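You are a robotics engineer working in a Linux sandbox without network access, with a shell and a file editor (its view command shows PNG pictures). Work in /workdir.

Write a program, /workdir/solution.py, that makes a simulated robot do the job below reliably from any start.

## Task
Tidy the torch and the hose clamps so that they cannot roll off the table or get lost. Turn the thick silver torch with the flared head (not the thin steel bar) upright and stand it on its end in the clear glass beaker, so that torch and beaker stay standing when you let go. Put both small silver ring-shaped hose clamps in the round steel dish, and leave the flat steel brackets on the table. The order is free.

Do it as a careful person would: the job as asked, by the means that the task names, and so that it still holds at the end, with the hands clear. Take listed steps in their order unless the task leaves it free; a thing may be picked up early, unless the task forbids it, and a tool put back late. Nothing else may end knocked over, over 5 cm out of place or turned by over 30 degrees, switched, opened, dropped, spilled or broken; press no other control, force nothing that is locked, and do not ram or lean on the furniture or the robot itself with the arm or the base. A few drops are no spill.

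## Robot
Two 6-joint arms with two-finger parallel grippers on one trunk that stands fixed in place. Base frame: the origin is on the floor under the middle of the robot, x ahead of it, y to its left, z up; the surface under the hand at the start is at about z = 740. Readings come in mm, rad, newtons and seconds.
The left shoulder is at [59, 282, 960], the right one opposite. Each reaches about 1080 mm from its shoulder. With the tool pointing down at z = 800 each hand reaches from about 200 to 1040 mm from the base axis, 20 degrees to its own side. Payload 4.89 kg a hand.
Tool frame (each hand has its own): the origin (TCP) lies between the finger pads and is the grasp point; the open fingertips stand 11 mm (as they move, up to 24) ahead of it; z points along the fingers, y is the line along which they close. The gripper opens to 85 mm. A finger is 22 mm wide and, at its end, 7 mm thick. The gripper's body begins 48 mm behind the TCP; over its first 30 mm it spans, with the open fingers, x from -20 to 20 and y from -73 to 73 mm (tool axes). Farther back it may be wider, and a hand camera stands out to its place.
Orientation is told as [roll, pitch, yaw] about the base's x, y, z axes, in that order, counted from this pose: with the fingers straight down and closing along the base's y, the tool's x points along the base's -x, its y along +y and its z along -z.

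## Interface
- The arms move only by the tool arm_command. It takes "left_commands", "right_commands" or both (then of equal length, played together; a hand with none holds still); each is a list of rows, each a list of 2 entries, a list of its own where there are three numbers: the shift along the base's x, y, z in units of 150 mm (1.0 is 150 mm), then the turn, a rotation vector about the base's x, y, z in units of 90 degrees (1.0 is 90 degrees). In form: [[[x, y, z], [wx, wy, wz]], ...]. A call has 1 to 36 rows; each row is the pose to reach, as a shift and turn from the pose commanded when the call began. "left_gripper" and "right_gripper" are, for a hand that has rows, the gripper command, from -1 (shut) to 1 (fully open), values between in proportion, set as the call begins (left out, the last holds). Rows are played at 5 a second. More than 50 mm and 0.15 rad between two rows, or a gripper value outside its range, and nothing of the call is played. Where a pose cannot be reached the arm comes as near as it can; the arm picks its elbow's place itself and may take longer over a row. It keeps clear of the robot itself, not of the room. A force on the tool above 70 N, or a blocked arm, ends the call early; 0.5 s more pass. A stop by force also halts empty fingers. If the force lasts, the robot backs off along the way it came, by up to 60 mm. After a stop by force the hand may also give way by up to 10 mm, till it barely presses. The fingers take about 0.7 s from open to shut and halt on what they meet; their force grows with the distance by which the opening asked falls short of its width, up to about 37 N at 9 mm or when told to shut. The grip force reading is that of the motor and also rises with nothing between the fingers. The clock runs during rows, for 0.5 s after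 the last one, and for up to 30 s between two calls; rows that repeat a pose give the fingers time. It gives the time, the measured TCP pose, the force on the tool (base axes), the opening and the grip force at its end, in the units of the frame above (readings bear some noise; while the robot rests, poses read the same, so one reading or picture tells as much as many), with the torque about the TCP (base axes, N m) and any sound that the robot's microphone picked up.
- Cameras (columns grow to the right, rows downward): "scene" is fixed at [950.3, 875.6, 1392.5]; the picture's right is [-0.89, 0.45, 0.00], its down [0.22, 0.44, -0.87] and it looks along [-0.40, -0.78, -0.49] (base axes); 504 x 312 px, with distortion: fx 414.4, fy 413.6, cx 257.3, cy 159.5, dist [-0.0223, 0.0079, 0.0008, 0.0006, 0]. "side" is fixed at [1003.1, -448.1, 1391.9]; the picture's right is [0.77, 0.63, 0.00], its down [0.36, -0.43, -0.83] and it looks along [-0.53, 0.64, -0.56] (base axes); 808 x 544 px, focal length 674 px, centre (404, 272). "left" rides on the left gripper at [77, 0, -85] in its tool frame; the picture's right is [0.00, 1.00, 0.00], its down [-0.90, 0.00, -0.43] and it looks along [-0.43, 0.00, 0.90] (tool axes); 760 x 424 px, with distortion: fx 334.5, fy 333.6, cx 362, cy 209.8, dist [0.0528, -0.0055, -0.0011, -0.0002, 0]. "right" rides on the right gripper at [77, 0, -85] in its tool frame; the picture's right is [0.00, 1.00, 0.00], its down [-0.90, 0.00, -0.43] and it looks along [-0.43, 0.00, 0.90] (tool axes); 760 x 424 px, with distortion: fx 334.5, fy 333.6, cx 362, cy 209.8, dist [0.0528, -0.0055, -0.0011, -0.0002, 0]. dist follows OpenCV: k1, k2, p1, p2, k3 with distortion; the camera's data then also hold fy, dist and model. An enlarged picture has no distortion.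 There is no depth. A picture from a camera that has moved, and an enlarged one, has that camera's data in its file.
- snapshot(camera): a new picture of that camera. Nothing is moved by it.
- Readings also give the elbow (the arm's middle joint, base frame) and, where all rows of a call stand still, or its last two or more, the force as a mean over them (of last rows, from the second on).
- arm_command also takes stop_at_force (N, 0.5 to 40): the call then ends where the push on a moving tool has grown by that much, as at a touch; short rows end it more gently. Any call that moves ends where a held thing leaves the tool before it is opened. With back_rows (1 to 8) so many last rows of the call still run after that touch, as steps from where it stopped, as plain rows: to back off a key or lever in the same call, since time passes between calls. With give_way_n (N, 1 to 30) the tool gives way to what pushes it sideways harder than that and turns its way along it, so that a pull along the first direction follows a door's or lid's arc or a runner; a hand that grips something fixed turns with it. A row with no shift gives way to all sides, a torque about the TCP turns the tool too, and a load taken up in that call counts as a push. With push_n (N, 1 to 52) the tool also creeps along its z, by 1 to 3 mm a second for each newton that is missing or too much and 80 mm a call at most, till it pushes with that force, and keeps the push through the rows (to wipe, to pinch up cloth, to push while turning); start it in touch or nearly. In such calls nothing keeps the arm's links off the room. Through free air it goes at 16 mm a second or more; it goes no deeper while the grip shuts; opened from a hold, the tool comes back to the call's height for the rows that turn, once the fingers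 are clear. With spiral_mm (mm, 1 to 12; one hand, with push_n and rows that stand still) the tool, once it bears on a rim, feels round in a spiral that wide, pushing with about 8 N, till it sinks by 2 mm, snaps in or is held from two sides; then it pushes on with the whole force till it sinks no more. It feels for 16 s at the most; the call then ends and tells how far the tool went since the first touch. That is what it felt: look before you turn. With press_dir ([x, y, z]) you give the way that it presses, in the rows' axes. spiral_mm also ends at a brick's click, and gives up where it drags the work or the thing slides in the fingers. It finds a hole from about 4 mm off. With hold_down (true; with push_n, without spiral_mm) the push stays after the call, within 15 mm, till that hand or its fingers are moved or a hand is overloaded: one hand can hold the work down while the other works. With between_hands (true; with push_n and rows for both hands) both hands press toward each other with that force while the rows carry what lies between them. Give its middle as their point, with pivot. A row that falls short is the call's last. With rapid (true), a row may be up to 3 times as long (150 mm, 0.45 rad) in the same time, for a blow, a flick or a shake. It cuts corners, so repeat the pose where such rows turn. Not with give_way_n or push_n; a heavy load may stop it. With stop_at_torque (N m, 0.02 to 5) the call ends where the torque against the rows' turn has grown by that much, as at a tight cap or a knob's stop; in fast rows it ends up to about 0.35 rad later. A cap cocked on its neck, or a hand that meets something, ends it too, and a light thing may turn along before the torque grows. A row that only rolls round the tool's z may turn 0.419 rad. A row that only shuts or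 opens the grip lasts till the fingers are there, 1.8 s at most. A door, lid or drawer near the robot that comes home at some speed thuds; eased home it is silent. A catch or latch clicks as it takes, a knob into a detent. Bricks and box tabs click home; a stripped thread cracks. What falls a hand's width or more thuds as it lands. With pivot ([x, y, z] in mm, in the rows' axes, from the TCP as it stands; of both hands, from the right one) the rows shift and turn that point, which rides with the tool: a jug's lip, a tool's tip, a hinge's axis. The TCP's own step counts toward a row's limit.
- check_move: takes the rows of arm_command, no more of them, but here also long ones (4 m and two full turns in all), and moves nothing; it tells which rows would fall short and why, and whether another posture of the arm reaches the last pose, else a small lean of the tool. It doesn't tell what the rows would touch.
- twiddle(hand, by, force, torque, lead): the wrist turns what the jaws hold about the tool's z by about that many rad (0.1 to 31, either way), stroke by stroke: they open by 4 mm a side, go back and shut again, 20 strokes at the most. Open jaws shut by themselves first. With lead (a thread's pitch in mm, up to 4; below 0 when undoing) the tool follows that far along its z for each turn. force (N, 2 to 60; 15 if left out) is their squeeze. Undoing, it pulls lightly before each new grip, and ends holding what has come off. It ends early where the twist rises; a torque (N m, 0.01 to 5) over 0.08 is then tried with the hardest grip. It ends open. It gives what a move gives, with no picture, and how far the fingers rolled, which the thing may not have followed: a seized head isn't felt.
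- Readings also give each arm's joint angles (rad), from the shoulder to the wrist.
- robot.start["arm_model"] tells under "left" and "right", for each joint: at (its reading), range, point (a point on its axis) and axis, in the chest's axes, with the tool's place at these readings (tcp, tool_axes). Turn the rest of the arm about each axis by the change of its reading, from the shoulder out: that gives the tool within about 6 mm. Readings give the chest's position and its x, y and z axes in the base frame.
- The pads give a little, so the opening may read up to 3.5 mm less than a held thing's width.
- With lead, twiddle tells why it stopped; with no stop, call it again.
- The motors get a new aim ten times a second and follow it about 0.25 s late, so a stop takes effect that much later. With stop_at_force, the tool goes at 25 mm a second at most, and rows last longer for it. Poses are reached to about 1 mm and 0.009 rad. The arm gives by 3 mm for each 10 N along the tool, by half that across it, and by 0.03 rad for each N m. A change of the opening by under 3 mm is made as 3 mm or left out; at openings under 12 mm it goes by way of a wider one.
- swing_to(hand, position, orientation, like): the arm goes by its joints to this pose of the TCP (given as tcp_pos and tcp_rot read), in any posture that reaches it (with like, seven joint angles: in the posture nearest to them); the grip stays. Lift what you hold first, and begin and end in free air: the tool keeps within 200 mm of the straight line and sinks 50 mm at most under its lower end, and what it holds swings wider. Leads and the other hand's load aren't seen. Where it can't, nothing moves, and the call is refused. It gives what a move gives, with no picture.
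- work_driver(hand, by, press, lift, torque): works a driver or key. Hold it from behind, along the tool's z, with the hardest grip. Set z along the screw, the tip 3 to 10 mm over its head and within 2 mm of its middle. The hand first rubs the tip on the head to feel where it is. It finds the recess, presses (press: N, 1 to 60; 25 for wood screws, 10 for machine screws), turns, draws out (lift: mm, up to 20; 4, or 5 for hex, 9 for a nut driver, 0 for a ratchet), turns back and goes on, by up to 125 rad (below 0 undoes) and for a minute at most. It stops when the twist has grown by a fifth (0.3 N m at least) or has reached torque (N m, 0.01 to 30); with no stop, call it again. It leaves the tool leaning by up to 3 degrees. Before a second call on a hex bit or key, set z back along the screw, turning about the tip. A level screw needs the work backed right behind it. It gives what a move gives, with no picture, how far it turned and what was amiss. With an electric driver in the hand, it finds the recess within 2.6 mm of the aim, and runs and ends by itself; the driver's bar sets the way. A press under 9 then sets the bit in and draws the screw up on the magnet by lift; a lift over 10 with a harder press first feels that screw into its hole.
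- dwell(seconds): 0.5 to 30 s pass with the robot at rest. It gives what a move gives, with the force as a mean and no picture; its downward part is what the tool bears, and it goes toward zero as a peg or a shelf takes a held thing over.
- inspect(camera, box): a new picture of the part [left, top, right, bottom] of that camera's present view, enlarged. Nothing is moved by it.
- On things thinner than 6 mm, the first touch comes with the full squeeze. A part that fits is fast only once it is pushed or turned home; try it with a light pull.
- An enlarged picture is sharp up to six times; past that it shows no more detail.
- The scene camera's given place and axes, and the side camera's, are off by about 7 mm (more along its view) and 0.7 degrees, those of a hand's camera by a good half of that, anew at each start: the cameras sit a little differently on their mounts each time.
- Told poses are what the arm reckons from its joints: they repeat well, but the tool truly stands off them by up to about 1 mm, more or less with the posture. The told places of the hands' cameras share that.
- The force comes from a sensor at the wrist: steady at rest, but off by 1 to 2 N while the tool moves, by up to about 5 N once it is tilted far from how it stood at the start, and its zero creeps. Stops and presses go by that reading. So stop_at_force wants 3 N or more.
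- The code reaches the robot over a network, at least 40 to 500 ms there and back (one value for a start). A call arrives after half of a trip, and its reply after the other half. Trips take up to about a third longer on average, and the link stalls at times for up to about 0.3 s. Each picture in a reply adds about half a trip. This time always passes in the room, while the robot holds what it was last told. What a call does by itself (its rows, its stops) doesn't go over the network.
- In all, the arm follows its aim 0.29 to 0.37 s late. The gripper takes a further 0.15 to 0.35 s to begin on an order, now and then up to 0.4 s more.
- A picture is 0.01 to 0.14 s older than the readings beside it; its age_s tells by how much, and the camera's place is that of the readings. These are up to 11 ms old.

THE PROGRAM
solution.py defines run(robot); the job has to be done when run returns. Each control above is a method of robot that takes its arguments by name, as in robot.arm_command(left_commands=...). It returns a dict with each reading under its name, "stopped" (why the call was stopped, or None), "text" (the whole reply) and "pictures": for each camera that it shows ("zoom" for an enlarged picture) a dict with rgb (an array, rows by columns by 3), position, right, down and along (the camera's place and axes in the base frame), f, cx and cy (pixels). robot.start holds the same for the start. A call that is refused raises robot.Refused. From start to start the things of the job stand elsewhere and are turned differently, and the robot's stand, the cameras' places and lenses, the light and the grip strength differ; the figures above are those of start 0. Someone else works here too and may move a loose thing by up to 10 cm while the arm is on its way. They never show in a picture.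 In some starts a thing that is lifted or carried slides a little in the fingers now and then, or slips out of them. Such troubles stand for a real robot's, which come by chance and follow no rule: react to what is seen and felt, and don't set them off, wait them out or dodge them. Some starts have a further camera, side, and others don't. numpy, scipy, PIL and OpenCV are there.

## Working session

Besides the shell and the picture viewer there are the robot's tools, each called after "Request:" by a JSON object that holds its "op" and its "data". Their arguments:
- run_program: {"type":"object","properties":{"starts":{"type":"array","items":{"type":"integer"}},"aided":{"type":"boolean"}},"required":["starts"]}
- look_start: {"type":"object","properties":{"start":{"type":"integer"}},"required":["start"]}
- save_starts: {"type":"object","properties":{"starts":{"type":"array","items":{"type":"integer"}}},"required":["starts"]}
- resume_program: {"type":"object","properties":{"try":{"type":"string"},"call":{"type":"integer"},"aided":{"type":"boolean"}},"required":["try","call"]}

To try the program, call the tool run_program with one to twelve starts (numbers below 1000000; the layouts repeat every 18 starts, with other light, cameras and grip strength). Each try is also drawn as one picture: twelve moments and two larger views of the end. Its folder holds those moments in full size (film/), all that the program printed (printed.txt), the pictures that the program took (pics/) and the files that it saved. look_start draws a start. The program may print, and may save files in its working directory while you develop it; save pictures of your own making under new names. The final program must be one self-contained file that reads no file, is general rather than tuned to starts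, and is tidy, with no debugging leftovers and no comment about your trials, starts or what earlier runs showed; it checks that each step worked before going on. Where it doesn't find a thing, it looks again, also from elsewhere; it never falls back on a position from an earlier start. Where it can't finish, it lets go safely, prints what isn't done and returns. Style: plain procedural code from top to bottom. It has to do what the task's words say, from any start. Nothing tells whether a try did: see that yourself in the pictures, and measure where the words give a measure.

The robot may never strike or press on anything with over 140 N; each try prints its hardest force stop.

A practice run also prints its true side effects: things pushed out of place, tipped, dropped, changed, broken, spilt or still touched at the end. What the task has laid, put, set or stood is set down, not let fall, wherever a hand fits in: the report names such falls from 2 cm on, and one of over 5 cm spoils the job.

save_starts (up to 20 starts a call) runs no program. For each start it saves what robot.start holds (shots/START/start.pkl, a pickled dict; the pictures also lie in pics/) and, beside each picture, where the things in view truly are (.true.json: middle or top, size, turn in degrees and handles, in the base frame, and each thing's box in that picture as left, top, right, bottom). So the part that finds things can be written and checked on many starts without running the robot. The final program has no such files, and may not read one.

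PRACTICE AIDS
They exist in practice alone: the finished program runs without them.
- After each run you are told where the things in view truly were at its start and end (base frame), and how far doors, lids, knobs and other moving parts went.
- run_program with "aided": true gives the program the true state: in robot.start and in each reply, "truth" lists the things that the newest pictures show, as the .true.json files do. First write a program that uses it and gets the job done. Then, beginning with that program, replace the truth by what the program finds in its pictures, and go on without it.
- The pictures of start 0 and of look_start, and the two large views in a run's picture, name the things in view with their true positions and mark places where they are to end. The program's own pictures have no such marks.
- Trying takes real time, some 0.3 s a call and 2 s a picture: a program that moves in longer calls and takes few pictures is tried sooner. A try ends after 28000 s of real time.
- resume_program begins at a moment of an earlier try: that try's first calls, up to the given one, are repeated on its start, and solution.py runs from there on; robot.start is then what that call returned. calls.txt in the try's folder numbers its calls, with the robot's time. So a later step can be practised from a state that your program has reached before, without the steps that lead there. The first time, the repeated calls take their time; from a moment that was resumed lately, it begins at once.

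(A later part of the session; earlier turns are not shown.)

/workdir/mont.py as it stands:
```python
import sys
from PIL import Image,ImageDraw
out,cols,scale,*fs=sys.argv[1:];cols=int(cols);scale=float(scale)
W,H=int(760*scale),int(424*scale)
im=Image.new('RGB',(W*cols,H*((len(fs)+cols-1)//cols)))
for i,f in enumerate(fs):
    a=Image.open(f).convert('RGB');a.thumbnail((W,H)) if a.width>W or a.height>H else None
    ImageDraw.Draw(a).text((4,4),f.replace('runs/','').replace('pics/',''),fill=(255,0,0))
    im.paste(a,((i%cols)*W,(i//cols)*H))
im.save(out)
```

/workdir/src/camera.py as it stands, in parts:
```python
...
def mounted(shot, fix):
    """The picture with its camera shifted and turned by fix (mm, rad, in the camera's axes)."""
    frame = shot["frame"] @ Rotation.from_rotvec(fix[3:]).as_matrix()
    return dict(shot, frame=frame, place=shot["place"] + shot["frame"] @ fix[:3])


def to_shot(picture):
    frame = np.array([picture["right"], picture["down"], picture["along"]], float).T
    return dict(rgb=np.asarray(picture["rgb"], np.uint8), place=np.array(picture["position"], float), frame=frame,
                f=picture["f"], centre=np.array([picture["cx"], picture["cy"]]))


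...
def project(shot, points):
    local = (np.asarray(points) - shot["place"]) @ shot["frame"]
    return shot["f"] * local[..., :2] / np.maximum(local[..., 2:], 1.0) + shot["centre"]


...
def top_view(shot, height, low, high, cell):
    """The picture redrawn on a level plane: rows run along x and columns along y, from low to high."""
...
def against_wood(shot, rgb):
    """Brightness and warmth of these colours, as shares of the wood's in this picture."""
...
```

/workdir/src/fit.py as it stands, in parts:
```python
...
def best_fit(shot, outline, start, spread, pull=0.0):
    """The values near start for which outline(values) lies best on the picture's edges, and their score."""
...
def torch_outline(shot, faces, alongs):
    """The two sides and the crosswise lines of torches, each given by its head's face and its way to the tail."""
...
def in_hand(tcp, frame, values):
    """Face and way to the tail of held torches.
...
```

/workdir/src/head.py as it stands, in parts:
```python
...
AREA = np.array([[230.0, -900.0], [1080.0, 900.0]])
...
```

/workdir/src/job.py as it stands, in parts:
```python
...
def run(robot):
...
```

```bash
        if not slant_grips(taker, target, 10) or margin_of(taker, torch_grip(target, TORCH_HOLD, np.pi / 4)) < 0.2 \
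                or clearance(taker, torch_grip(target, TORCH_HOLD, np.pi / 4), 52) < CLEAR + 20:
            continue
        for hand, pitch in itertools.product(hands_for(torch, target), (0, 0.3, -0.25)):
            start, end = torch_grip(torch, 102, pitch), torch_grip(target, 102, pitch)
            load = torch_balls(hold_at(start, 102))
            if all(margin_of(hand, pose) > 0.05 and is_free(hand, [raised(pose, 880), pose], 52) for pose in (start, end)) \
                    and route(hand, raised(start, 880), raised(end, 880), 30, load):
                DBG("shift", hand, pitch, target)
                park(robot, OTHER[hand])
                grip = grip_torch(robot, hand, torch, 102, pitch)
                if grip is not None:
                    arrived = go(robot, hand, raised(end, 880))
                    places["torch"] = target if arrived else np.r_[here(hand)[:2], torch[2:]]
                    put_back(robot, hand, end if arrived else grip, 52)
                return True
    return False


def measure_hold(robot, hand, hold):
    """How the torch sits in the hand now, as it may have slid; None if it cannot be made out."""
    tcp, frame = tool(hand)
    face, along = in_hand(tcp, frame, hold[None])
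    shot = take_picture(robot, hand, face[0] + 58 * along[0], 55)

    def outline(tries):
        return torch_outline(shot, *in_hand(tcp, frame, tries))

    fits = []
    for sag in (0, 0.3, 0.6):
        fits.append(best_fit(shot, outline, hold + [sag, 0, 0, 0], [0.2, 4, 2, 14], 0.005))
        if fits[-1][1] > 0.36:
            break
    hold, score = max(fits, key=lambda fit: fit[1])
    DBG("hold", hold * [57.3, 1, 1, 1], score, len(fits))
    if score < 0.25:
        return None
    loads[hand] = torch_balls(hold)
    return hold


def lower_into_beaker(robot, hand, hold, beaker):
    """From the pose that sees the rim: put the torch in, and let go once it stands on the beaker's floor."""
    yaw = here(hand)[3]
    for _ in range(4):
        if not straight(robot, hand, over_beaker(hold, beaker, yaw, beaker[2] + 20), 15):
            return False
        before, hold = hold, measure_hold(robot, hand, hold)
        if hold is None:
            return False
        if (abs(hold - before) < [0.025, 2.5, 2.5, 5]).all():
            break
    hold = (hold + before) / 2
    straight(robot, hand, over_beaker(hold, beaker, yaw, beaker[2] + 14))
    if not straight(robot, hand, over_beaker(hold, beaker, yaw, beaker[2] - 30), 3.5, 4):
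        return False
    rim = measure_beaker(take_picture(robot, hand, beaker, 60), beaker, 0.2)
    if rim is None or np.linalg.norm(rim[:2] - beaker[:2]) > 7:
        return False
    touched = feel_down(robot, hand, BEAKER_FLOOR + hold[3], 16)
    DBG("touched", touched, BEAKER_FLOOR + hold[3])
    if touched is None or touched > BEAKER_FLOOR + hold[3] + 20 or not holding(hand):
        return False
    let_go(robot, hand, 50)
    straight(robot, hand, shifted(here(hand), 45 * UP - 75 * heading(yaw)), 12)
    return True


def carry_to_beaker(robot, hand, hold):
    """Turn the held torch upright, and stand it in the beaker; True if it was let go there."""
    beaker = places["beaker"]
    for _ in range(5):
        seen = measure_hold(robot, hand, hold)
        hold = hold if seen is None else seen
        ways = way_to_beaker(hand, here(hand), hold, beaker)[:6]
        way = next((way for way, rest in ways if robot_allows(robot, hand, way + rest)), None)
        if way is None:
            return False
        if follow(robot, hand, way, 25, 0.1) and holding(hand):
            seen = measure_hold(robot, hand, hold)
            hold = hold if seen is None else seen
            rim = confirm(robot, hand, "beaker", beaker)
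            if rim is None:
                rim = next(glance(robot, hand, "beaker", beaker, 400), None)
                beaker = find(robot, "beaker") if rim is None else rim
            elif seen is not None and lower_into_beaker(robot, hand, hold, rim):
                return True
            elif holding(hand):
                rise(robot, hand, rim[2] + hold[3] + 25)
        if beaker is None or not holding(hand):
            return False
    return False


def torch_stands(robot):
    """Whether a slanting look shows the torch upright inside the standing beaker."""
    for _ in range(2):
        beaker = places["beaker"]
        obstacles["torch"] = round_obstacle(beaker, 32, BEAKER_FLOOR + TORCH_LENGTH + 3)
        hand = min(SIDE, key=lambda hand: np.linalg.norm(here(hand)[:2] - beaker[:2]) - SIDE[hand] * beaker[1])
        park(robot, OTHER[hand])
        turns = np.radians(sorted(np.arange(-180, 180, 30), key=abs))
        poses = [view_pose(hand, beaker, here(hand)[3] + turn, -0.65, 240) for turn in turns]
        views = 0
        for pose in poses:
            if views == 3 or not go(robot, hand, pose, 85):
                continue
            views += 1
            if confirm(robot, hand, "beaker", beaker) is None and \
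                    measure_beaker(take_picture(robot, hand, beaker, 60), beaker, 0.33) is None:
                continue
            shot = take_picture(robot, hand, beaker - [0, 0, 10, 0], 100)
            upright = lambda xy: torch_outline(shot, np.c_[xy, np.full(len(xy), BEAKER_FLOOR)], np.tile(UP, (len(xy), 1)))
            score = best_fit(shot, upright, places["beaker"][:2], [13, 13])[1]
            DBG("stands", score)
            if score > 0.3:
                return True
        if find(robot, "beaker") is None or np.linalg.norm(places["beaker"][:2] - beaker[:2]) < 8:
            break
    del obstacles["torch"]
    return False


def tidy_torch(robot):
    """Stand the torch in the beaker; True once it is seen to stand there."""
    shifts = 0
    for _ in range(8):
        beaker = find(robot, "beaker")
        torch = None if beaker is None else find(robot, "torch")
        if torch is None:
            return False
        options = ((hand, grip) for hand in hands_for(torch, beaker)
                   for grip in slant_grips(hand, torch, 0 if shifts == 0 else -12)
                   if way_to_beaker(hand, raised(grip, 880), hold_at(grip, TORCH_HOLD), beaker))
        for hand, grip in options:
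            park(robot, OTHER[hand])
            way = route(hand, here(hand), raised(grip, grip[2] + 80), 85)
            DBG("torch grip", hand, grip, way is not None, clearance(hand, grip, 52, among=clutter))
            if way and robot_allows(robot, hand, way + [raised(way[-1], grip[2])]):
                break
        else:
            shifts += 1
            if shift_torch(robot, torch, beaker) or shifts == 1:
                continue
            return False
        grip = grip_torch(robot, hand, torch, TORCH_HOLD, grip[4])
        if grip is None:
            continue
        placed = carry_to_beaker(robot, hand, hold_at(grip, TORCH_HOLD))
        over_it = np.linalg.norm(here(hand)[:2] - places["beaker"][:2]) < 120
        if not placed:
            if not holding(hand):
                places["torch"] = np.r_[here(hand)[:2], torch[2:]]
            put_back(robot, hand, grip, 52)
        if (placed or over_it) and not holding(hand) and torch_stands(robot):
            return True
    return False


# ---------------------------------------------------------------- the job

def run(robot):
    now.update(robot.start)
    for hand in SIDE:
        learn_camera(hand, robot.start["pictures"][hand])
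    survey(robot)
    clamps = tidy_clamps(robot)
    standing = tidy_torch(robot)
    for hand in SIDE:
        park(robot, hand)
    DBG("END", clamps, standing)
    if clamps < 2:
        print(f"Not done: only {clamps} of the 2 hose clamps could be seen in the dish.")
    if not standing:
        print("Not done: the torch does not stand in the beaker.")
    if clamps >= 2 and standing:
        print("Done: both hose clamps lie in the dish and the torch stands in the beaker.")
E
cat > build.py <<'E'
import sys,re
final=len(sys.argv)>1
parts=['head']+([] if final else ['dbg'])+['motion','camera','circles','fit','search','job']
s='\n\n\n'.join(open(f'src/{n}.py').read().strip('\n') for n in parts)+'\n'
if final: s=''.join(l for l in s.splitlines(True) if not l.strip().startswith('DBG'))
compile(s,'solution.py','exec');open('solution.py','w').write(s);print(len(s.splitlines()),'lines')
E
python build.py; python -c "import solution"; rm -f dbg.txt
```

```text
1197 lines
```

Request:
{"op": "run_program", "data": {"starts": [1,4,2], "aided": true}}

```text
start 1: the program ran to its end; ended at 227 s after 116 calls; force stops 0; side effects: none; picture: runs/005_start1/film.png
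truly, at the start (base frame, mm): torch middle [603.0, -420.0, 762.0], turned -103.0 degrees; measuring beaker middle [522.0, -611.0, 787.0], turned 43.0 degrees; hose clamp middle [869.0, 204.0, 750.0], turned -90.0 degrees; parts dish middle [480.0, 222.0, 761.0], turned 20.0 degrees; hose clamp middle [899.0, 139.0, 750.0], turned -90.0 degrees; extension bar middle [500.0, -130.0, 749.0], turned 0.0 degrees; plus key middle [716.0, 196.0, 785.0], slid to -0.0 (shut 0.0, open 2.0); power key middle [703.0, 194.0, 771.0], slid to -0.0 (shut 0.0, open 2.0)
truly, at the end (base frame, mm): torch middle [522.0, -614.0, 826.0], turned 84.0 degrees; measuring beaker middle [522.0, -611.0, 787.0], turned 43.0 degrees; hose clamp middle [458.0, 198.0, 760.0], turned -106.0 degrees; parts dish middle [480.0, 222.0, 761.0], turned 20.0 degrees; hose clamp middle [487.0, 246.0, 760.0], turned -91.0 degrees; right clamp band middle [507.0, 248.0, 760.0], turned to 0.0 degrees (shut 0.0, open 15.0); right clamp screw middle [480.0, 227.0, 760.0], turned to 0.3 degrees (shut 0.0, open 360.0); left clamp band middle [478.0, 195.0, 760.0], turned to 0.0 degrees (shut 0.0, open 15.0); left clamp screw middle [447.0, 182.0, 760.0], turned to 0.3 degrees (shut 0.0, open 360.0)
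truly, parts that move: plus key slides from 0 (shut) to 2 (open) mm: -0 at the start, -0 to -0 on the way, -0 at the end; power key slides from 0 (shut) to 2 (open) mm: -0 at the start, -0 to -0 on the way, -0 at the end; minus key slides from 0 (shut) to 2 (open) mm: -0 at the start, -0 to -0 on the way, -0 at the end; throttle grip turns from 0 (shut) to 65 (open) degrees: -0 at the start, -0 to -0 on the way, -0 at the end; zip slider slides from 0 (shut) to 197 (open) mm: 0 at the start, 0 to 0 on the way, 0 at the end; left clamp screw turns from 0 (shut) to 360 (open) degrees: 0 at the start, 0 to 0.3 on the way, 0.3 at the end; left clamp band turns from 0 (shut) to 15 (open) degrees: -0 at the start, -0 to -0 on the way, 0 at the end; cut-off lever turns from 0 (shut) to 26 (open) degrees: -0 at the start, -0 to -0 on the way, -0 at the end
Done: both hose clamps lie in the dish and the torch stands in the beaker.

start 4: the program ran to its end; ended at 252 s after 126 calls; force stops 0; side effects: none; picture: runs/005_start4/film.png
truly, at the start (base frame, mm): torch middle [590.0, -206.0, 762.0], turned 87.0 degrees; measuring beaker middle [434.0, -528.0, 787.0], turned 7.0 degrees; hose clamp middle [919.0, 204.0, 750.0], turned -90.0 degrees; parts dish middle [530.0, 185.0, 761.0], turned 107.0 degrees; hose clamp middle [949.0, 139.0, 750.0], turned -90.0 degrees; plus key middle [766.0, 196.0, 785.0], slid to -0.0 (shut 0.0, open 2.0); extension bar middle [550.0, -6.0, 749.0], turned 0.0 degrees; power key middle [753.0, 194.0, 771.0], slid to -0.0 (shut 0.0, open 2.0); minus key middle [740.0, 192.0, 757.0], slid to -0.0 (shut 0.0, open 2.0)
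truly, at the end (base frame, mm): torch middle [437.0, -523.0, 826.0], turned -112.0 degrees; measuring beaker middle [434.0, -528.0, 787.0], turned 7.0 degrees; hose clamp middle [529.0, 211.0, 760.0], turned -81.0 degrees; parts dish middle [530.0, 185.0, 761.0], turned 107.0 degrees; hose clamp middle [515.0, 150.0, 760.0], turned -50.0 degrees; left clamp band middle [548.0, 217.0, 760.0], turned to 0.0 degrees (shut 0.0, open 15.0)
truly, parts that move: plus key slides from 0 (shut) to 2 (open) mm: -0 at the start, -0 to -0 on the way, -0 at the end; power key slides from 0 (shut) to 2 (open) mm: -0 at the start, -0 to -0 on the way, -0 at the end; minus key slides from 0 (shut) to 2 (open) mm: -0 at the start, -0 to -0 on the way, -0 at the end; throttle grip turns from 0 (shut) to 65 (open) degrees: -0 at the start, -0 to -0 on the way, -0 at the end; zip slider slides from 0 (shut) to 197 (open) mm: 0 at the start, 0 to 0 on the way, 0 at the end; left clamp band turns from 0 (shut) to 15 (open) degrees: -0 at the start, -0 to -0 on the way, 0 at the end; left clamp screw turns from 0 (shut) to 360 (open) degrees: 0 at the start, 0 to 0.3 on the way, 0.3 at the end; cut-off lever turns from 0 (shut) to 26 (open) degrees: -0 at the start, -0 to -0 on the way, -0 at the end
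Done: both hose clamps lie in the dish and the torch stands in the beaker.

start 2: the program ran to its end; ended at 297 s after 145 calls; force stops 0; side effects: none; picture: runs/005_start2/film.png
truly, at the start (base frame, mm): torch middle [494.0, -77.0, 762.0], turned 37.0 degrees; measuring beaker middle [408.0, -215.0, 787.0], turned -54.0 degrees; hose clamp middle [869.0, 254.0, 750.0], turned -90.0 degrees; parts dish middle [508.0, 373.0, 761.0], turned 157.0 degrees; hose clamp middle [899.0, 189.0, 750.0], turned -90.0 degrees; plus key middle [716.0, 246.0, 785.0], slid to -0.0 (shut 0.0, open 2.0); display lead middle [723.0, 339.0, 752.0]; power key middle [703.0, 244.0, 771.0], slid to -0.0 (shut 0.0, open 2.0); minus key middle [690.0, 243.0, 757.0], slid to -0.0 (shut 0.0, open 2.0); extension bar middle [435.0, 90.0, 749.0], turned 0.0 degrees; throttle grip middle [804.0, 331.0, 760.0], turned to -0.0 degrees (shut 0.0, open 65.0); handlebar display middle [733.0, 219.0, 767.0], turned -90.0 degrees
truly, at the end (base frame, mm): torch middle [411.0, -219.0, 826.0], turned 129.0 degrees; measuring beaker middle [408.0, -215.0, 787.0], turned -54.0 degrees; hose clamp middle [486.0, 349.0, 760.0], turned -106.0 degrees; parts dish middle [508.0, 373.0, 761.0], turned 157.0 degrees; hose clamp middle [514.0, 397.0, 760.0], turned -95.0 degrees; right clamp screw middle [506.0, 379.0, 760.0], turned to 0.2 degrees (shut 0.0, open 360.0); right clamp band middle [534.0, 398.0, 760.0], turned to 0.0 degrees (shut 0.0, open 15.0); left clamp screw middle [475.0, 333.0, 760.0], turned to 0.2 degrees (shut 0.0, open 360.0); left clamp band middle [507.0, 346.0, 760.0], turned to 0.0 degrees (shut 0.0, open 15.0)
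truly, parts that move: plus key slides from 0 (shut) to 2 (open) mm: -0 at the start, -0 to -0 on the way, -0 at the end; power key slides from 0 (shut) to 2 (open) mm: -0 at the start, -0 to -0 on the way, -0 at the end; minus key slides from 0 (shut) to 2 (open) mm: -0 at the start, -0 to -0 on the way, -0 at the end; throttle grip turns from 0 (shut) to 65 (open) degrees: -0 at the start, -0 to -0 on the way, -0 at the end; zip slider slides from 0 (shut) to 197 (open) mm: 0 at the start, 0 to 0 on the way, 0 at the end; left clamp screw turns from 0 (shut) to 360 (open) degrees: 0 at the start, 0 to 0.2 on the way, 0.2 at the end; left clamp band turns from 0 (shut) to 15 (open) degrees: -0 at the start, -0 to -0 on the way, 0 at the end; right clamp screw turns from 0 (shut) to 360 (open) degrees: -0 at the start, -0 to 0.2 on the way, 0.2 at the end
Done: both hose clamps lie in the dish and the torch stands in the beaker.
```

```bash
cd /workdir; grep -v "  pic\|  mv\| go " runs/005_start2/dbg.txt | cut -c1-210
```

```text
17.5 matches [201, 267, 159, 239, 146, 184]
17.5 mount [4.24, 2.67, 1.68, -0.05, -0.02, -0.19] 0.21
43.1 matches [374, 361, 322, 319, 296, 257]
43.1 mount [-1.03, 1.35, 0.76, 0.04, 0.24, -0.17] 0.17
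50.8 hints clamp [[875.42, 261.89, 754.0, 0.0], [905.22, 191.42, 754.0, 0.0], [783.7, 201.71, 754.0, 0.0], [747.48, 238.76, 754.0, 0.0]] [1.149999976158142, 1.1200000047683716, 1.1200000047683716, 1.12000000476
50.8 hints dish [[506.8, 371.69, 782.0, 0.0], [836.38, 617.89, 782.0, 0.0], [831.6, 299.69, 782.0, 0.0], [783.21, 605.81, 782.0, 0.0]] [0.8700000047683716, 0.8700000047683716, 0.8700000047683716, 0.870000004768
50.8 hints beaker [[410.0, -215.46, 835.0, 0.0], [789.49, -321.03, 835.0, 0.0], [735.2, -305.46, 835.0, 0.0], [735.2, -387.41, 835.0, 0.0]] [1.2899999618530273, 1.2899999618530273, 1.2899999618530273, 0.1700000
50.8 hints torch [[490.0, -68.68, 760.0, 0.65], [430.77, 82.0, 760.0, 0.0], [863.49, 235.99, 760.0, 2.09]] [1.47, 1.47, 0.74, 0.64, 0.39, 0.39, 0.24, 0.24]
64.2 glance dish [[0.6899999976158142, [508.22, 371.37, 782.0, 0.0]]]
64.2 dish [506.38, 372.27] 0.75
66.8 glance clamp in dish []
66.8 IN DISH []
71.2 glance clamp [[0.7599999904632568, [905.91, 191.5, 754.0, 0.0]], [0.6399999856948853, [875.81, 257.3, 754.0, 0.0]], [0.4000000059604645, [882.11, 350.4, 754.0, 0.0]], [0.3700000047683716, [870.91, 244.7, 7
71.2 clamp [906.03, 191.82, 754.0] 4.54 rim 0.87 housing 0.6200000047683716 light 0.95
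71.2 clamp grip left -4.54 [906.03, 191.82, 768.91, 1.15, 0.0] True 5.11
71.2 check every row is in reach
76.6 clamp [906.01, 193.47, 754.0] 4.68 rim 0.83 housing 0.7300000190734863 light 1.02
86.9 spot [520.91, 400.48, 778.91, 1.05, 0.0]
92.1 dish [506.56, 371.95] 0.58
95.9 dish [507.15, 371.87] 0.37
102.5 touched 779.4 778.91
112.2 glance dish [[0.6899999976158142, [506.68, 370.94, 782.0, 0.0]]]
112.2 dish [506.07, 372.35] 0.74
114.8 glance clamp in dish [[0.6899999976158142, [520.23, 399.39, 766.0, 0.0]], [0.41999998688697815, [509.43, 391.59, 766.0, 0.0]]]
114.8 clamp [520.27, 399.19, 766.0] 4.4 rim 0.87 housing 0.6200000047683716 light 0.68
114.8 clamp [515.89, 397.25, 766.0] 0.63 rim 0.5 housing 0.5799999833106995 light 0.84
114.8 IN DISH [[520.27, 399.19, 766.0, 4.4]]
119.3 glance clamp [[0.5600000023841858, [876.23, 258.26, 754.0, 0.0]], [0.4399999976158142, [869.93, 242.86, 754.0, 0.0]], [0.4300000071525574, [1058.23, 151.16, 754.0, 0.0]], [0.3799999952316284, [944.13, 443
119.3 clamp [876.17, 258.31, 754.0] 4.47 rim 0.84 housing 0.6100000143051147 light 0.91
119.3 clamp grip left -6.2 [876.17, 258.31, 768.91, 1.33, 0.0] True 8.43
119.3 check every row is in reach
125.0 clamp [875.95, 259.13, 754.0] 4.61 rim 0.75 housing 0.6499999761581421 light 0.96
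135.4 spot [493.57, 351.81, 778.91, 1.05, 0.0]
140.2 dish [506.18, 371.9] 0.58
144.0 dish [506.38, 371.43] 0.59
150.8 touched 778.8 778.91
160.6 glance dish [[0.7099999785423279, [507.58, 372.52, 782.0, 0.0]]]
160.6 dish [506.08, 372.15] 0.76
163.1 glance clamp in dish [[0.7200000286102295, [493.72, 349.83, 766.0, 0.0]], [0.699999988079071, [520.12, 399.03, 766.0, 0.0]], [0.41999998688697815, [509.32, 391.83, 766.0, 0.0]]]
163.1 clamp [493.2, 349.97, 766.0] 4.19 rim 0.88 housing 0.6200000047683716 light 0.9
163.1 clamp [520.01, 399.21, 766.0] 4.4 rim 0.87 housing 0.6399999856948853 light 0.68
163.1 clamp [516.13, 397.14, 766.0] 0.63 rim 0.5 housing 0.5400000214576721 light 0.78
163.1 IN DISH [[493.2, 349.97, 766.0, 4.19], [520.01, 399.21, 766.0, 4.4]]
170.5 glance beaker [[0.8799999952316284, [408.9, -214.56, 835.0, 0.0]]]
170.5 beaker [407.44, -215.81] 0.89
173.4 glance torch [[0.92, [502.55, -70.26, 760.0, 0.65]], [0.59, [430.55, 87.74, 760.0, 0.0]]]
173.4 torch [[0.52, 493.58, -76.3, 0.66], [0.2, 478.39, -96.84, 3.78]]
176.1 shift right 0 [493.58, -76.3, 760.0, -0.39]
184.3 torch [[0.43, 492.52, -77.16, 0.66], [0.31, 447.33, -112.61, 3.81]]
234.2 glance beaker [[0.8899999856948853, [409.19, -214.17, 835.0, 0.0]]]
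234.2 beaker [407.35, -215.42] 0.88
237.1 glance torch [[0.96, [502.7, -81.33, 760.0, 2.75]], [0.59, [430.7, 86.67, 760.0, 0.0]]]
237.1 torch [[0.23, 465.73, -65.36, 2.78], [0.52, 493.82, -76.19, 5.9]]
237.1 torch grip right [454.91, -60.38, 766.49, 2.76, 0.79] True 45.38
237.1 check every row is in reach
246.3 torch [[0.55, 494.05, -76.49, -0.39], [0.23, 469.71, -66.94, 2.77]]
258.4 hold [-48.56, 10.81, -0.01, 125.65] 0.47 1
258.4 check every row is in reach
266.4 hold [-49.17, 13.36, 0.37, 126.04] 0.47 1
266.4 beaker [408.35, -215.61] 0.72
270.0 hold [-49.16, 13.33, 0.64, 126.42] 0.5 1
275.5 beaker [409.15, -214.66] 0.58
281.6 touched 869.1 868.23
289.2 beaker [407.72, -214.74] 0.63
289.2 stands 0.53
297.2 END 2 True
```

View /workdir/runs/005_start2/film.png

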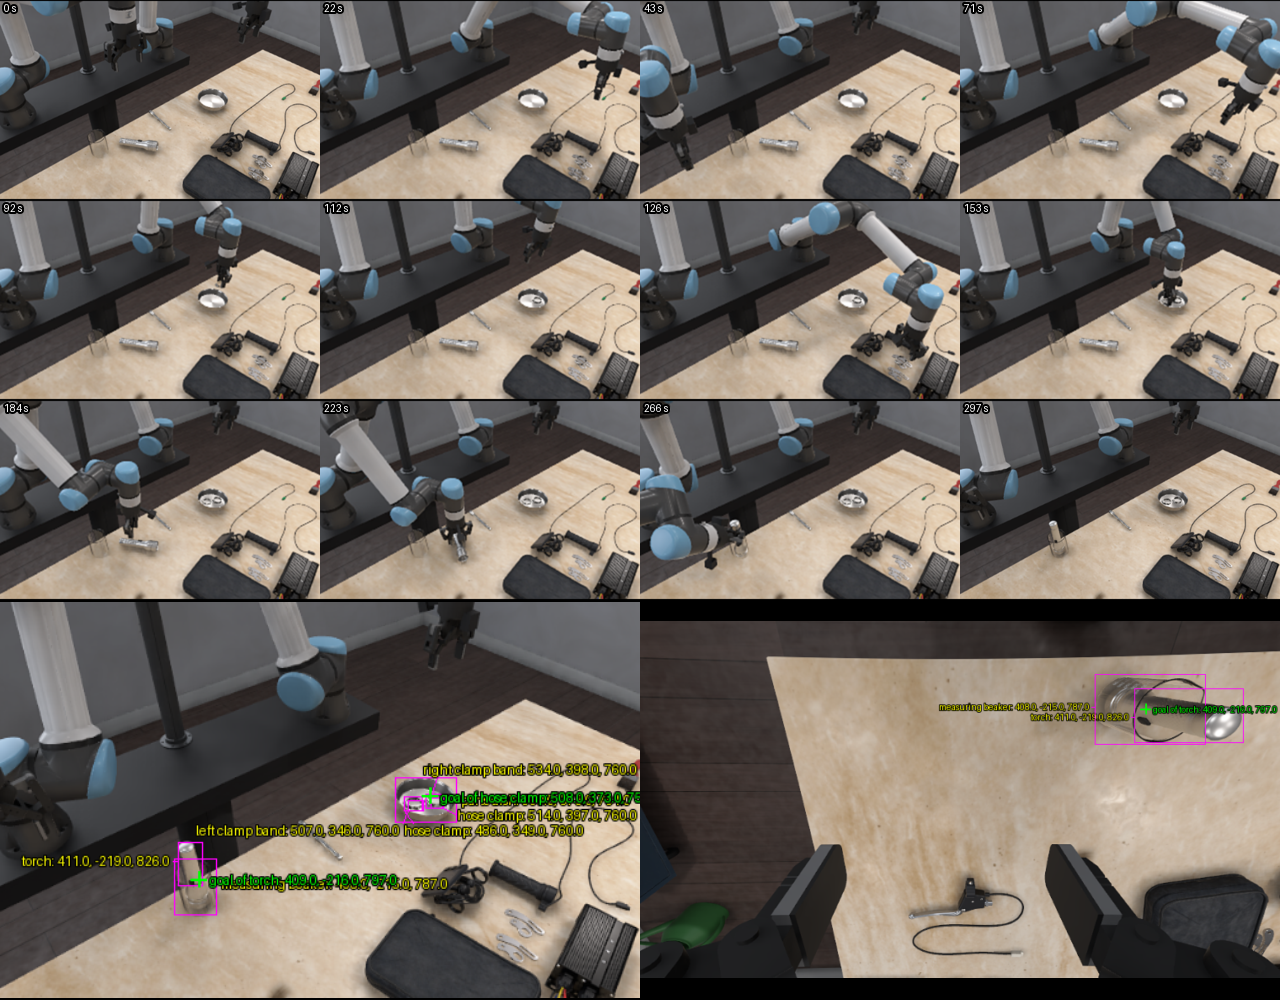

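```bash
cd /workdir; awk '$1>=176 && $1<=234' runs/005_start2/dbg.txt | grep -v "  pic" | cut -c1-170; grep -n "^95.9\|^184.3" runs/005_start2/dbg.txt | cut -c1-60
cat > pic.py <<'E'
import sys,glob,os,subprocess
d=sys.argv[1];fs=sorted(glob.glob(f'runs/{d}/pics/*_zoom.png'),key=lambda f:int(os.path.basename(f).split('_')[0]))
subprocess.run(['python','mont.py','v/a.png',sys.argv[2],sys.argv[3]]+[fs[int(n)-1] if n.isdigit() else f'runs/{d}/{n}' for n in sys.argv[4:]])
E
grep "  pic" runs/005_start2/dbg.txt | awk '{print $1,$3}' | tr '\n' ';'; grep -h " dish \[\| stands\| hold \|clamp grip" runs/005_start[14]/dbg.txt | grep -v "hints\|glance" | cut -c1-110
```

```text
176.1   mv right [441.78, -77.5, 1047.03, 0.0, 0.15] [441.9, -78.0, 1047.4] F [-0.1, 0.2, -0.5] o 85.2  
176.1 shift right 0 [493.58, -76.3, 760.0, -0.39]
176.1 go right [478.92, -87.6, 845.63, -2.48, 0.0] 3
180.3   mv right [467.82, -84.72, 1047.4, -1.74, 0.05] [467.6, -84.8, 1047.5] F [-0.3, 0.4, -0.1] o 52.4  
184.3   mv right [478.92, -87.6, 845.63, -2.48, 0.0] [479.4, -87.8, 845.2] F [-0.5, 0.3, 0.4] o 52.4  
184.3 torch [[0.43, 492.52, -77.16, 0.66], [0.31, 447.33, -112.61, 3.81]]
186.0   mv right [477.88, -88.47, 825.63, -2.48, 0.0] [477.7, -88.3, 825.7] F [0.0, 0.1, -0.1] o 52.4  
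190.0   mv right [477.88, -88.47, 765.63, -2.48, 0.0] [477.5, -88.6, 766.0] F [0.0, 0.6, -0.1] o 52.4  
192.6   mv right [477.9, -89.0, 766.2, -2.48, -0.0] [477.9, -89.0, 766.2] F [-0.9, -0.3, 0.8] o 29.6  
195.5   mv right [477.9, -89.0, 880.0, -2.48, -0.0] [478.1, -88.3, 879.4] F [-0.5, 0.2, -2.6] o 29.6  
195.5 go right [476.47, -69.26, 880.0, 2.75, 0.0] 3
200.3   mv right [477.58, -82.19, 880.0, -0.81, -0.0] [477.8, -82.8, 880.1] F [-0.4, 0.1, -2.1] o 29.6  
205.2   mv right [476.99, -75.37, 880.0, 1.07, -0.0] [476.6, -75.5, 880.2] F [0.0, 0.0, -2.8] o 29.6  
209.8   mv right [476.47, -69.26, 880.0, 2.75, 0.0] [476.8, -69.2, 879.8] F [-0.6, 0.3, -2.3] o 29.6  
209.8 go right [476.47, -69.26, 835.63, 2.75, 0.0] 3
211.8   mv right [476.47, -69.26, 835.63, 2.75, 0.0] [476.6, -69.3, 835.5] F [-0.2, 0.0, -2.1] o 29.6  
215.3   mv right [476.6, -69.3, 780.63, 2.75, -0.0] [476.5, -69.5, 780.7] F [-0.1, 0.2, -2.2] o 29.6  
217.9   mv right [476.6, -69.3, 757.63, 2.75, -0.0] [476.4, -69.6, 766.1] F [-0.2, 0.2, -2.0] o 29.6 stopped in row 9 (right hand): the force on the tool changed by as mu
220.7   mv right [476.4, -69.6, 766.2, 2.75, -0.0] [476.4, -69.6, 766.2] F [0.0, 0.4, -0.1] o 52.0  
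222.8   mv right [476.4, -69.6, 766.2, 2.75, -0.0] [476.4, -69.6, 766.2] F [-0.1, 0.3, 0.0] o 52.0  
226.0   mv right [476.4, -69.6, 900.0, 2.75, -0.0] [476.1, -69.3, 899.7] F [0.2, 0.4, -0.8] o 52.0  
226.0 go right [375.93, -216.94, 1055.03, 0.0, 0.15] 3
230.2   mv right [436.9, -127.07, 1055.03, 1.68, 0.06] [437.3, -126.9, 1055.2] F [0.3, 0.1, -0.8] o 84.8  
82:95.9   mv left [521.09, 400.17, 820.91, 1.05, 0.0] [521.1
83:95.9   pic 20 left [507.0, 372.0, 782.0, 0.0] [['torch', 
84:95.9 dish [507.15, 371.87] 0.37
172:184.3   mv right [478.92, -87.6, 845.63, -2.48, 0.0] [47
173:184.3   pic 42 right [494.0, -76.0, 760.0, 1.0] [['torch
174:184.3 torch [[0.43, 492.52, -77.16, 0.66], [0.31, 447.33
5.6 1;9.6 2;13.5 3;17.5 4;22.5 5;25.0 6;31.2 7;35.2 8;39.2 9;43.1 10;48.2 11;50.8 12;64.2 13;64.2 14;66.8 15;71.2 16;71.2 17;76.6 18;92.1 19;95.9 20;112.2 21;112.2 22;114.8 23;114.8 24;114.8 25;119.3 26;119.3 27;125.0 28;140.2 29;144.0 30;160.6 31;160.6 32;163.1 33;163.1 34;163.1 35;163.1 36;170.5 37;170.5 38;173.4 39;173.4 40;176.1 41;184.3 42;234.2 43;234.2 44;237.1 45;237.1 46;246.3 47;258.4 48;266.4 49;266.4 50;270.0 51;275.5 52;289.2 53;289.2 54;64.0 dish [480.25, 222.95] 0.74
70.9 clamp grip left -5.12 [907.4, 142.79, 768.91, 1.08, 0.0] True 7.09
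92.7 dish [480.68, 222.12] 0.6
96.5 dish [480.67, 222.8] 0.41
112.6 dish [480.28, 222.56] 0.74
119.1 clamp grip left -6.2 [878.05, 208.51, 768.91, 1.33, 0.0] True 9.96
139.8 dish [480.22, 221.8] 0.56
143.7 dish [480.29, 222.05] 0.56
159.7 dish [480.03, 222.28] 0.75
190.7 hold [-48.2, 13.2, -0.68, 126.93] 0.44 1
198.4 hold [-48.65, 13.25, -0.52, 125.7] 0.49 1
202.0 hold [-48.5, 13.2, -0.59, 126.27] 0.48 1
221.2 stands 0.55
65.6 dish [528.85, 186.19] 0.76
72.0 clamp grip left -5.77 [926.87, 208.95, 768.91, 1.26, 0.0] True 5.68
93.6 dish [528.92, 185.23] 0.57
97.5 dish [529.37, 186.12] 0.46
114.8 dish [528.62, 186.08] 0.75
121.6 clamp grip left 2.99 [953.44, 139.9, 770.99, 0.73, -0.26] True 1.37
142.9 dish [528.87, 184.58] 0.67
146.8 dish [528.9, 184.33] 0.5
163.9 dish [528.64, 185.95] 0.76
213.0 hold [-36.77, 10.29, 1.67, 138.9] 0.38 1
220.9 hold [-48.87, 10.5, -0.59, 123.25] 0.46 1
224.7 hold [-49.11, 12.24, -0.44, 123.93] 0.46 1
244.2 stands 0.53
```

```bash
cd /workdir; python pic.py 005_start2 3 0.66 18 19 20 41 42 47 49 51 52 54 bare.png map.png; awk '$1>=196 && $1<=246' runs/005_start4/dbg.txt | cut -c1-190 | sed "s/\[\['\(.\{60\}\).*/\1/"
```

```text
201.1   mv right [520.98, -219.32, 846.49, -1.21, 0.79] [520.9, -219.2, 846.6] F [1.2, 0.3, 1.3] o 52.1  
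201.1   pic 44 right [506.0, -180.0, 760.0, 2.0] torch', [506.0, -183.0, 762.0], 111.0, 0], ['beaker', [434.0
201.1 torch [[0.48, 506.4, -180.41, 1.93], [0.24, 521.0, -216.99, 5.1]]
203.4   mv right [521.34, -219.66, 826.49, -1.21, 0.79] [521.8, -219.7, 826.8] F [1.7, -0.8, 1.8] o 52.1  
207.4   mv right [521.34, -219.66, 766.49, -1.21, 0.79] [521.5, -219.2, 766.4] F [1.9, 0.2, 1.0] o 52.1  
210.0   mv right [521.4, -219.2, 766.5, -1.2, 0.78] [521.4, -219.2, 766.5] F [2.2, 0.1, 1.3] o 30.1  
213.0   mv right [521.4, -219.2, 880.0, -1.2, 0.78] [520.3, -219.8, 879.8] F [1.7, 0.1, -1.6] o 30.1  
213.0   pic 45 right [496.0, -156.0, 874.0] torch', [506.0, -183.0, 876.0], 112.0, 1], ['beaker', [434.0
213.0 hold [-36.77, 10.29, 1.67, 138.9] 0.38 1
213.0 check every row is in reach
217.3   mv right [488.6, -273.57, 993.9, -1.46, 0.37] [489.5, -273.5, 994.1] F [0.4, 0.2, -1.2] o 30.1  
220.9   mv right [412.53, -402.62, 993.9, -2.09, -0.64] [412.4, -403.2, 993.5] F [1.2, -0.9, -2.9] o 30.1  
220.9   pic 46 right [409.0, -413.0, 913.0] torch', [413.0, -401.0, 954.0], 60.0, 82], ['beaker', [434.0
220.9 hold [-48.87, 10.5, -0.59, 123.25] 0.46 1
220.9   pic 47 right [436.0, -526.0, 835.0, 0.0] torch', [413.0, -401.0, 954.0], 60.0, 82], ['beaker', [434.0
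220.9 beaker [435.49, -526.38] 0.85
224.7   mv right [441.27, -517.6, 978.25, -2.1, -0.85] [440.8, -516.5, 978.9] F [1.0, -1.0, -3.1] o 30.1  
224.7   pic 48 right [435.0, -525.0, 914.0] torch', [437.0, -522.0, 940.0], -126.0, 94], ['beaker', [434
224.7 hold [-49.11, 12.24, -0.44, 123.93] 0.46 1
226.3   mv right [441.64, -516.81, 972.59, -2.1, -0.86] [441.6, -517.6, 972.2] F [0.5, -0.6, -2.6] o 30.1  
230.3   mv right [441.64, -516.81, 928.59, -2.1, -0.86] [442.2, -516.7, 928.6] F [1.0, -0.6, -3.0] o 30.1  
230.3   pic 49 right [435.0, -526.0, 835.0, 0.0] torch', [439.0, -522.0, 890.0], -127.0, 94], ['beaker', [434
230.3 beaker [435.6, -527.52] 0.56
234.1   mv right [442.2, -516.7, 880.59, -2.1, -0.85] [442.3, -516.5, 880.8] F [1.3, -0.7, -2.8] o 30.1  
236.7   mv right [442.2, -516.7, 849.59, -2.1, -0.85] [441.7, -517.1, 865.4] F [0.3, -0.4, -0.5] o 30.1 stopped in row 9 (right hand): the force on the tool changed by as much as was asked; 
236.7 touched 865.4 865.59
239.2   mv right [441.7, -517.1, 865.4, -2.1, -0.86] [441.7, -517.1, 865.4] F [0.4, -0.7, -0.9] o 50.0  
242.2   mv right [479.3, -452.21, 910.4, -2.1, -0.86] [479.8, -451.7, 910.4] F [0.2, -1.2, -1.0] o 50.0  
242.2 go right [485.09, -437.71, 924.79, -2.1, -0.65] 3
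244.2   mv right [485.09, -437.71, 924.79, -2.1, -0.65] [485.1, -437.8, 924.9] F [1.1, -0.6, -0.9] o 85.0  
244.2   pic 50 right [435.0, -526.0, 835.0, 0.0] torch', [437.0, -523.0, 826.0], -112.0, 93], ['beaker', [434
244.2 beaker [435.84, -526.22] 0.57
244.2   pic 51 right [435.0, -526.0, 825.0, 0.0] torch', [437.0, -523.0, 826.0], -112.0, 93], ['beaker', [434
244.2 stands 0.53
244.2 go right [430.0, -470.0, 1090.0, 0.0, 0.0] 3
```

View /workdir/v/a.png

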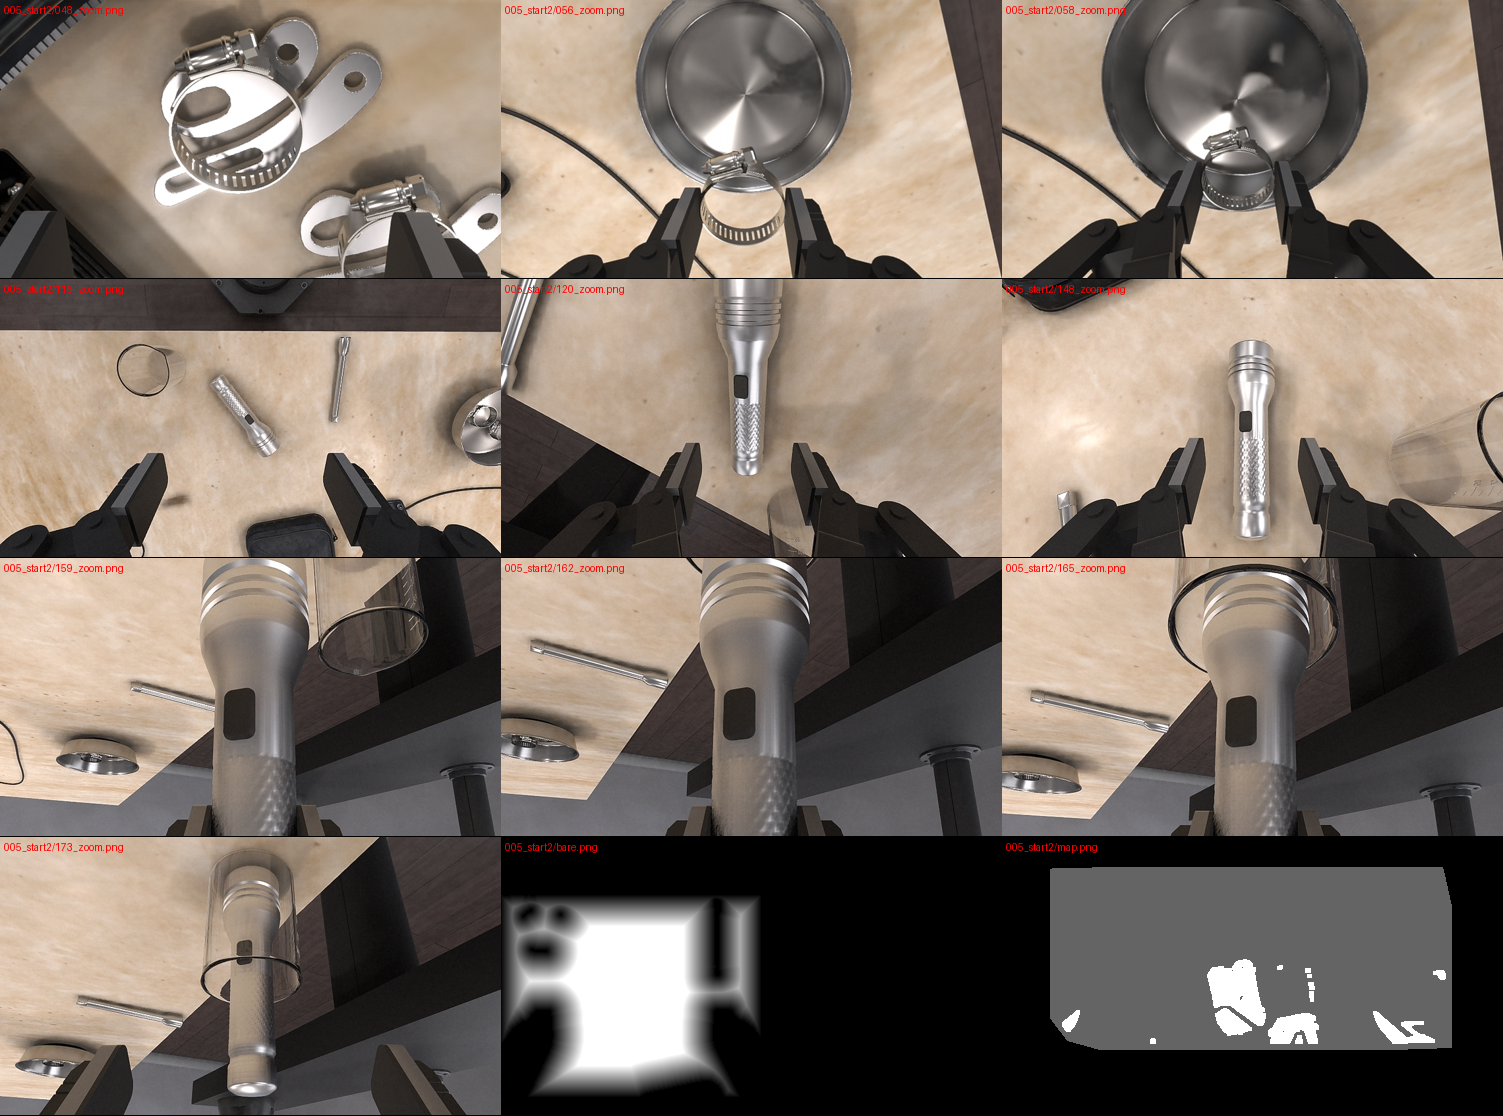

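```bash
cd /workdir; cat > off.py <<'E'
import json,glob,os,re,sys,time,numpy as np,cv2
src=''.join(open(f'/workdir/src/{n}.py').read()+'\n' for n in('head','motion','camera','circles','fit','search','job'))
VERB=[0]
def DBG(*a):
    if VERB[0]:print(*[np.round(x,2).tolist() if isinstance(x,(np.ndarray,float,np.floating)) else x for x in a])
exec(src)
def load(d):
    d='/workdir/runs/'+d
    fs=sorted(glob.glob(d+'/pics/*_zoom.png'),key=lambda f:int(os.path.basename(f).split('_')[0]))
    out=[];fix={};last={}
    for line in open(d+'/dbg.txt'):
        w=line.split()
        if w[1]=='mv':
            g=re.findall(r'\[[^\]]*\]',line);last[w[2]]=(np.array(eval(g[0])),np.array(eval(g[1])))
        if w[1]=='pic':
            f=fs[int(w[2])-1];out.append(dict(n=int(w[2]),t=float(w[0]),hand=w[3],file=f,pose=last.get(w[3]),line=line,after=[]));h=w[3]
        elif w[1]=='mount': fix[h]=np.array(eval(re.findall(r'\[[^\]]*\]',line)[0]))/[1,1,1,57,57,57]
        elif out and w[1] not in('mv','go'):out[-1]['after'].append(line)
    for o in out:o['fix']=fix[o['hand']]
    return out
def shot(o):
    p=json.load(open(o['file'][:-4]+'.json'));p['rgb']=cv2.imread(o['file'])[:,:,::-1].copy()
    return mounted(to_shot(p),o['fix'])
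def tool_of(o):
    p=json.load(open(o['file'][:-4]+'.json'));C=np.array([p['right'],p['down'],p['along']]).T
    a=np.arctan2(.4305,.9026);M=np.array([[0,1,0],[-np.cos(a),0,-np.sin(a)],[-np.sin(a),0,np.cos(a)]]).T
    return o['pose'][1],C@M.T
def draw(s,curves):
    im=s['rgb'].copy()
    for cs in curves:
        for c in cs[0]:
            for p in project(s,c): cv2.circle(im,(int(p[0]*16),int(p[1]*16)),14,(255,0,0),-1,cv2.LINE_AA,4)
    return cv2.resize(im,(760,422))
E
cat > t_a.py <<'E'
from off import *
L=load('005_start4');o=L[44];s=shot(o);tcp,fr=tool_of(o)
out=lambda v:torch_outline(s,*in_hand(tcp,fr,v))
P=np.array([-np.pi/4-.055,9.8,0,125.5]);ims=[]
for sp in([.2,4,2,14],[.04,3,2,4]):
    b,sc=best_fit(s,out,P,sp,.005);print(b*[57.3,1,1,1],sc);ims.append(draw(s,out(b[None])))
rows=[np.concatenate(ims,1)]
for d in('005_start1','005_start2','005_start4'):
    S=[shot(o) for o in load(d)[:12]];r=[]
    for rule in(0,1):
        lit=False
        for sh in S:
            v,ins=top_view(sh,770,*AREA,4.);l,w=against_wood(sh,v)
            lit=lit|(ins&((l>.42) if rule==0 else (l>.42)&((w>.45)|(l>.8))))
        dark=ndimage.binary_opening(~lit,np.ones((4,4)))
        r.append(cv2.resize(np.repeat((~lit*100+dark*155).astype(np.uint8)[...,None],3,2),(760,360),interpolation=0))
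    rows.append(np.concatenate(r,1))
cv2.imwrite('v/a.png',np.concatenate(rows)[:,:,::-1])
E
python t_a.py
```

```text
[-48.25845563  11.04777451   0.96288076 125.30135498] 0.46079197465590255
[-48.46595271  11.45331018   0.90178906 125.37125019] 0.46181959953536317
```

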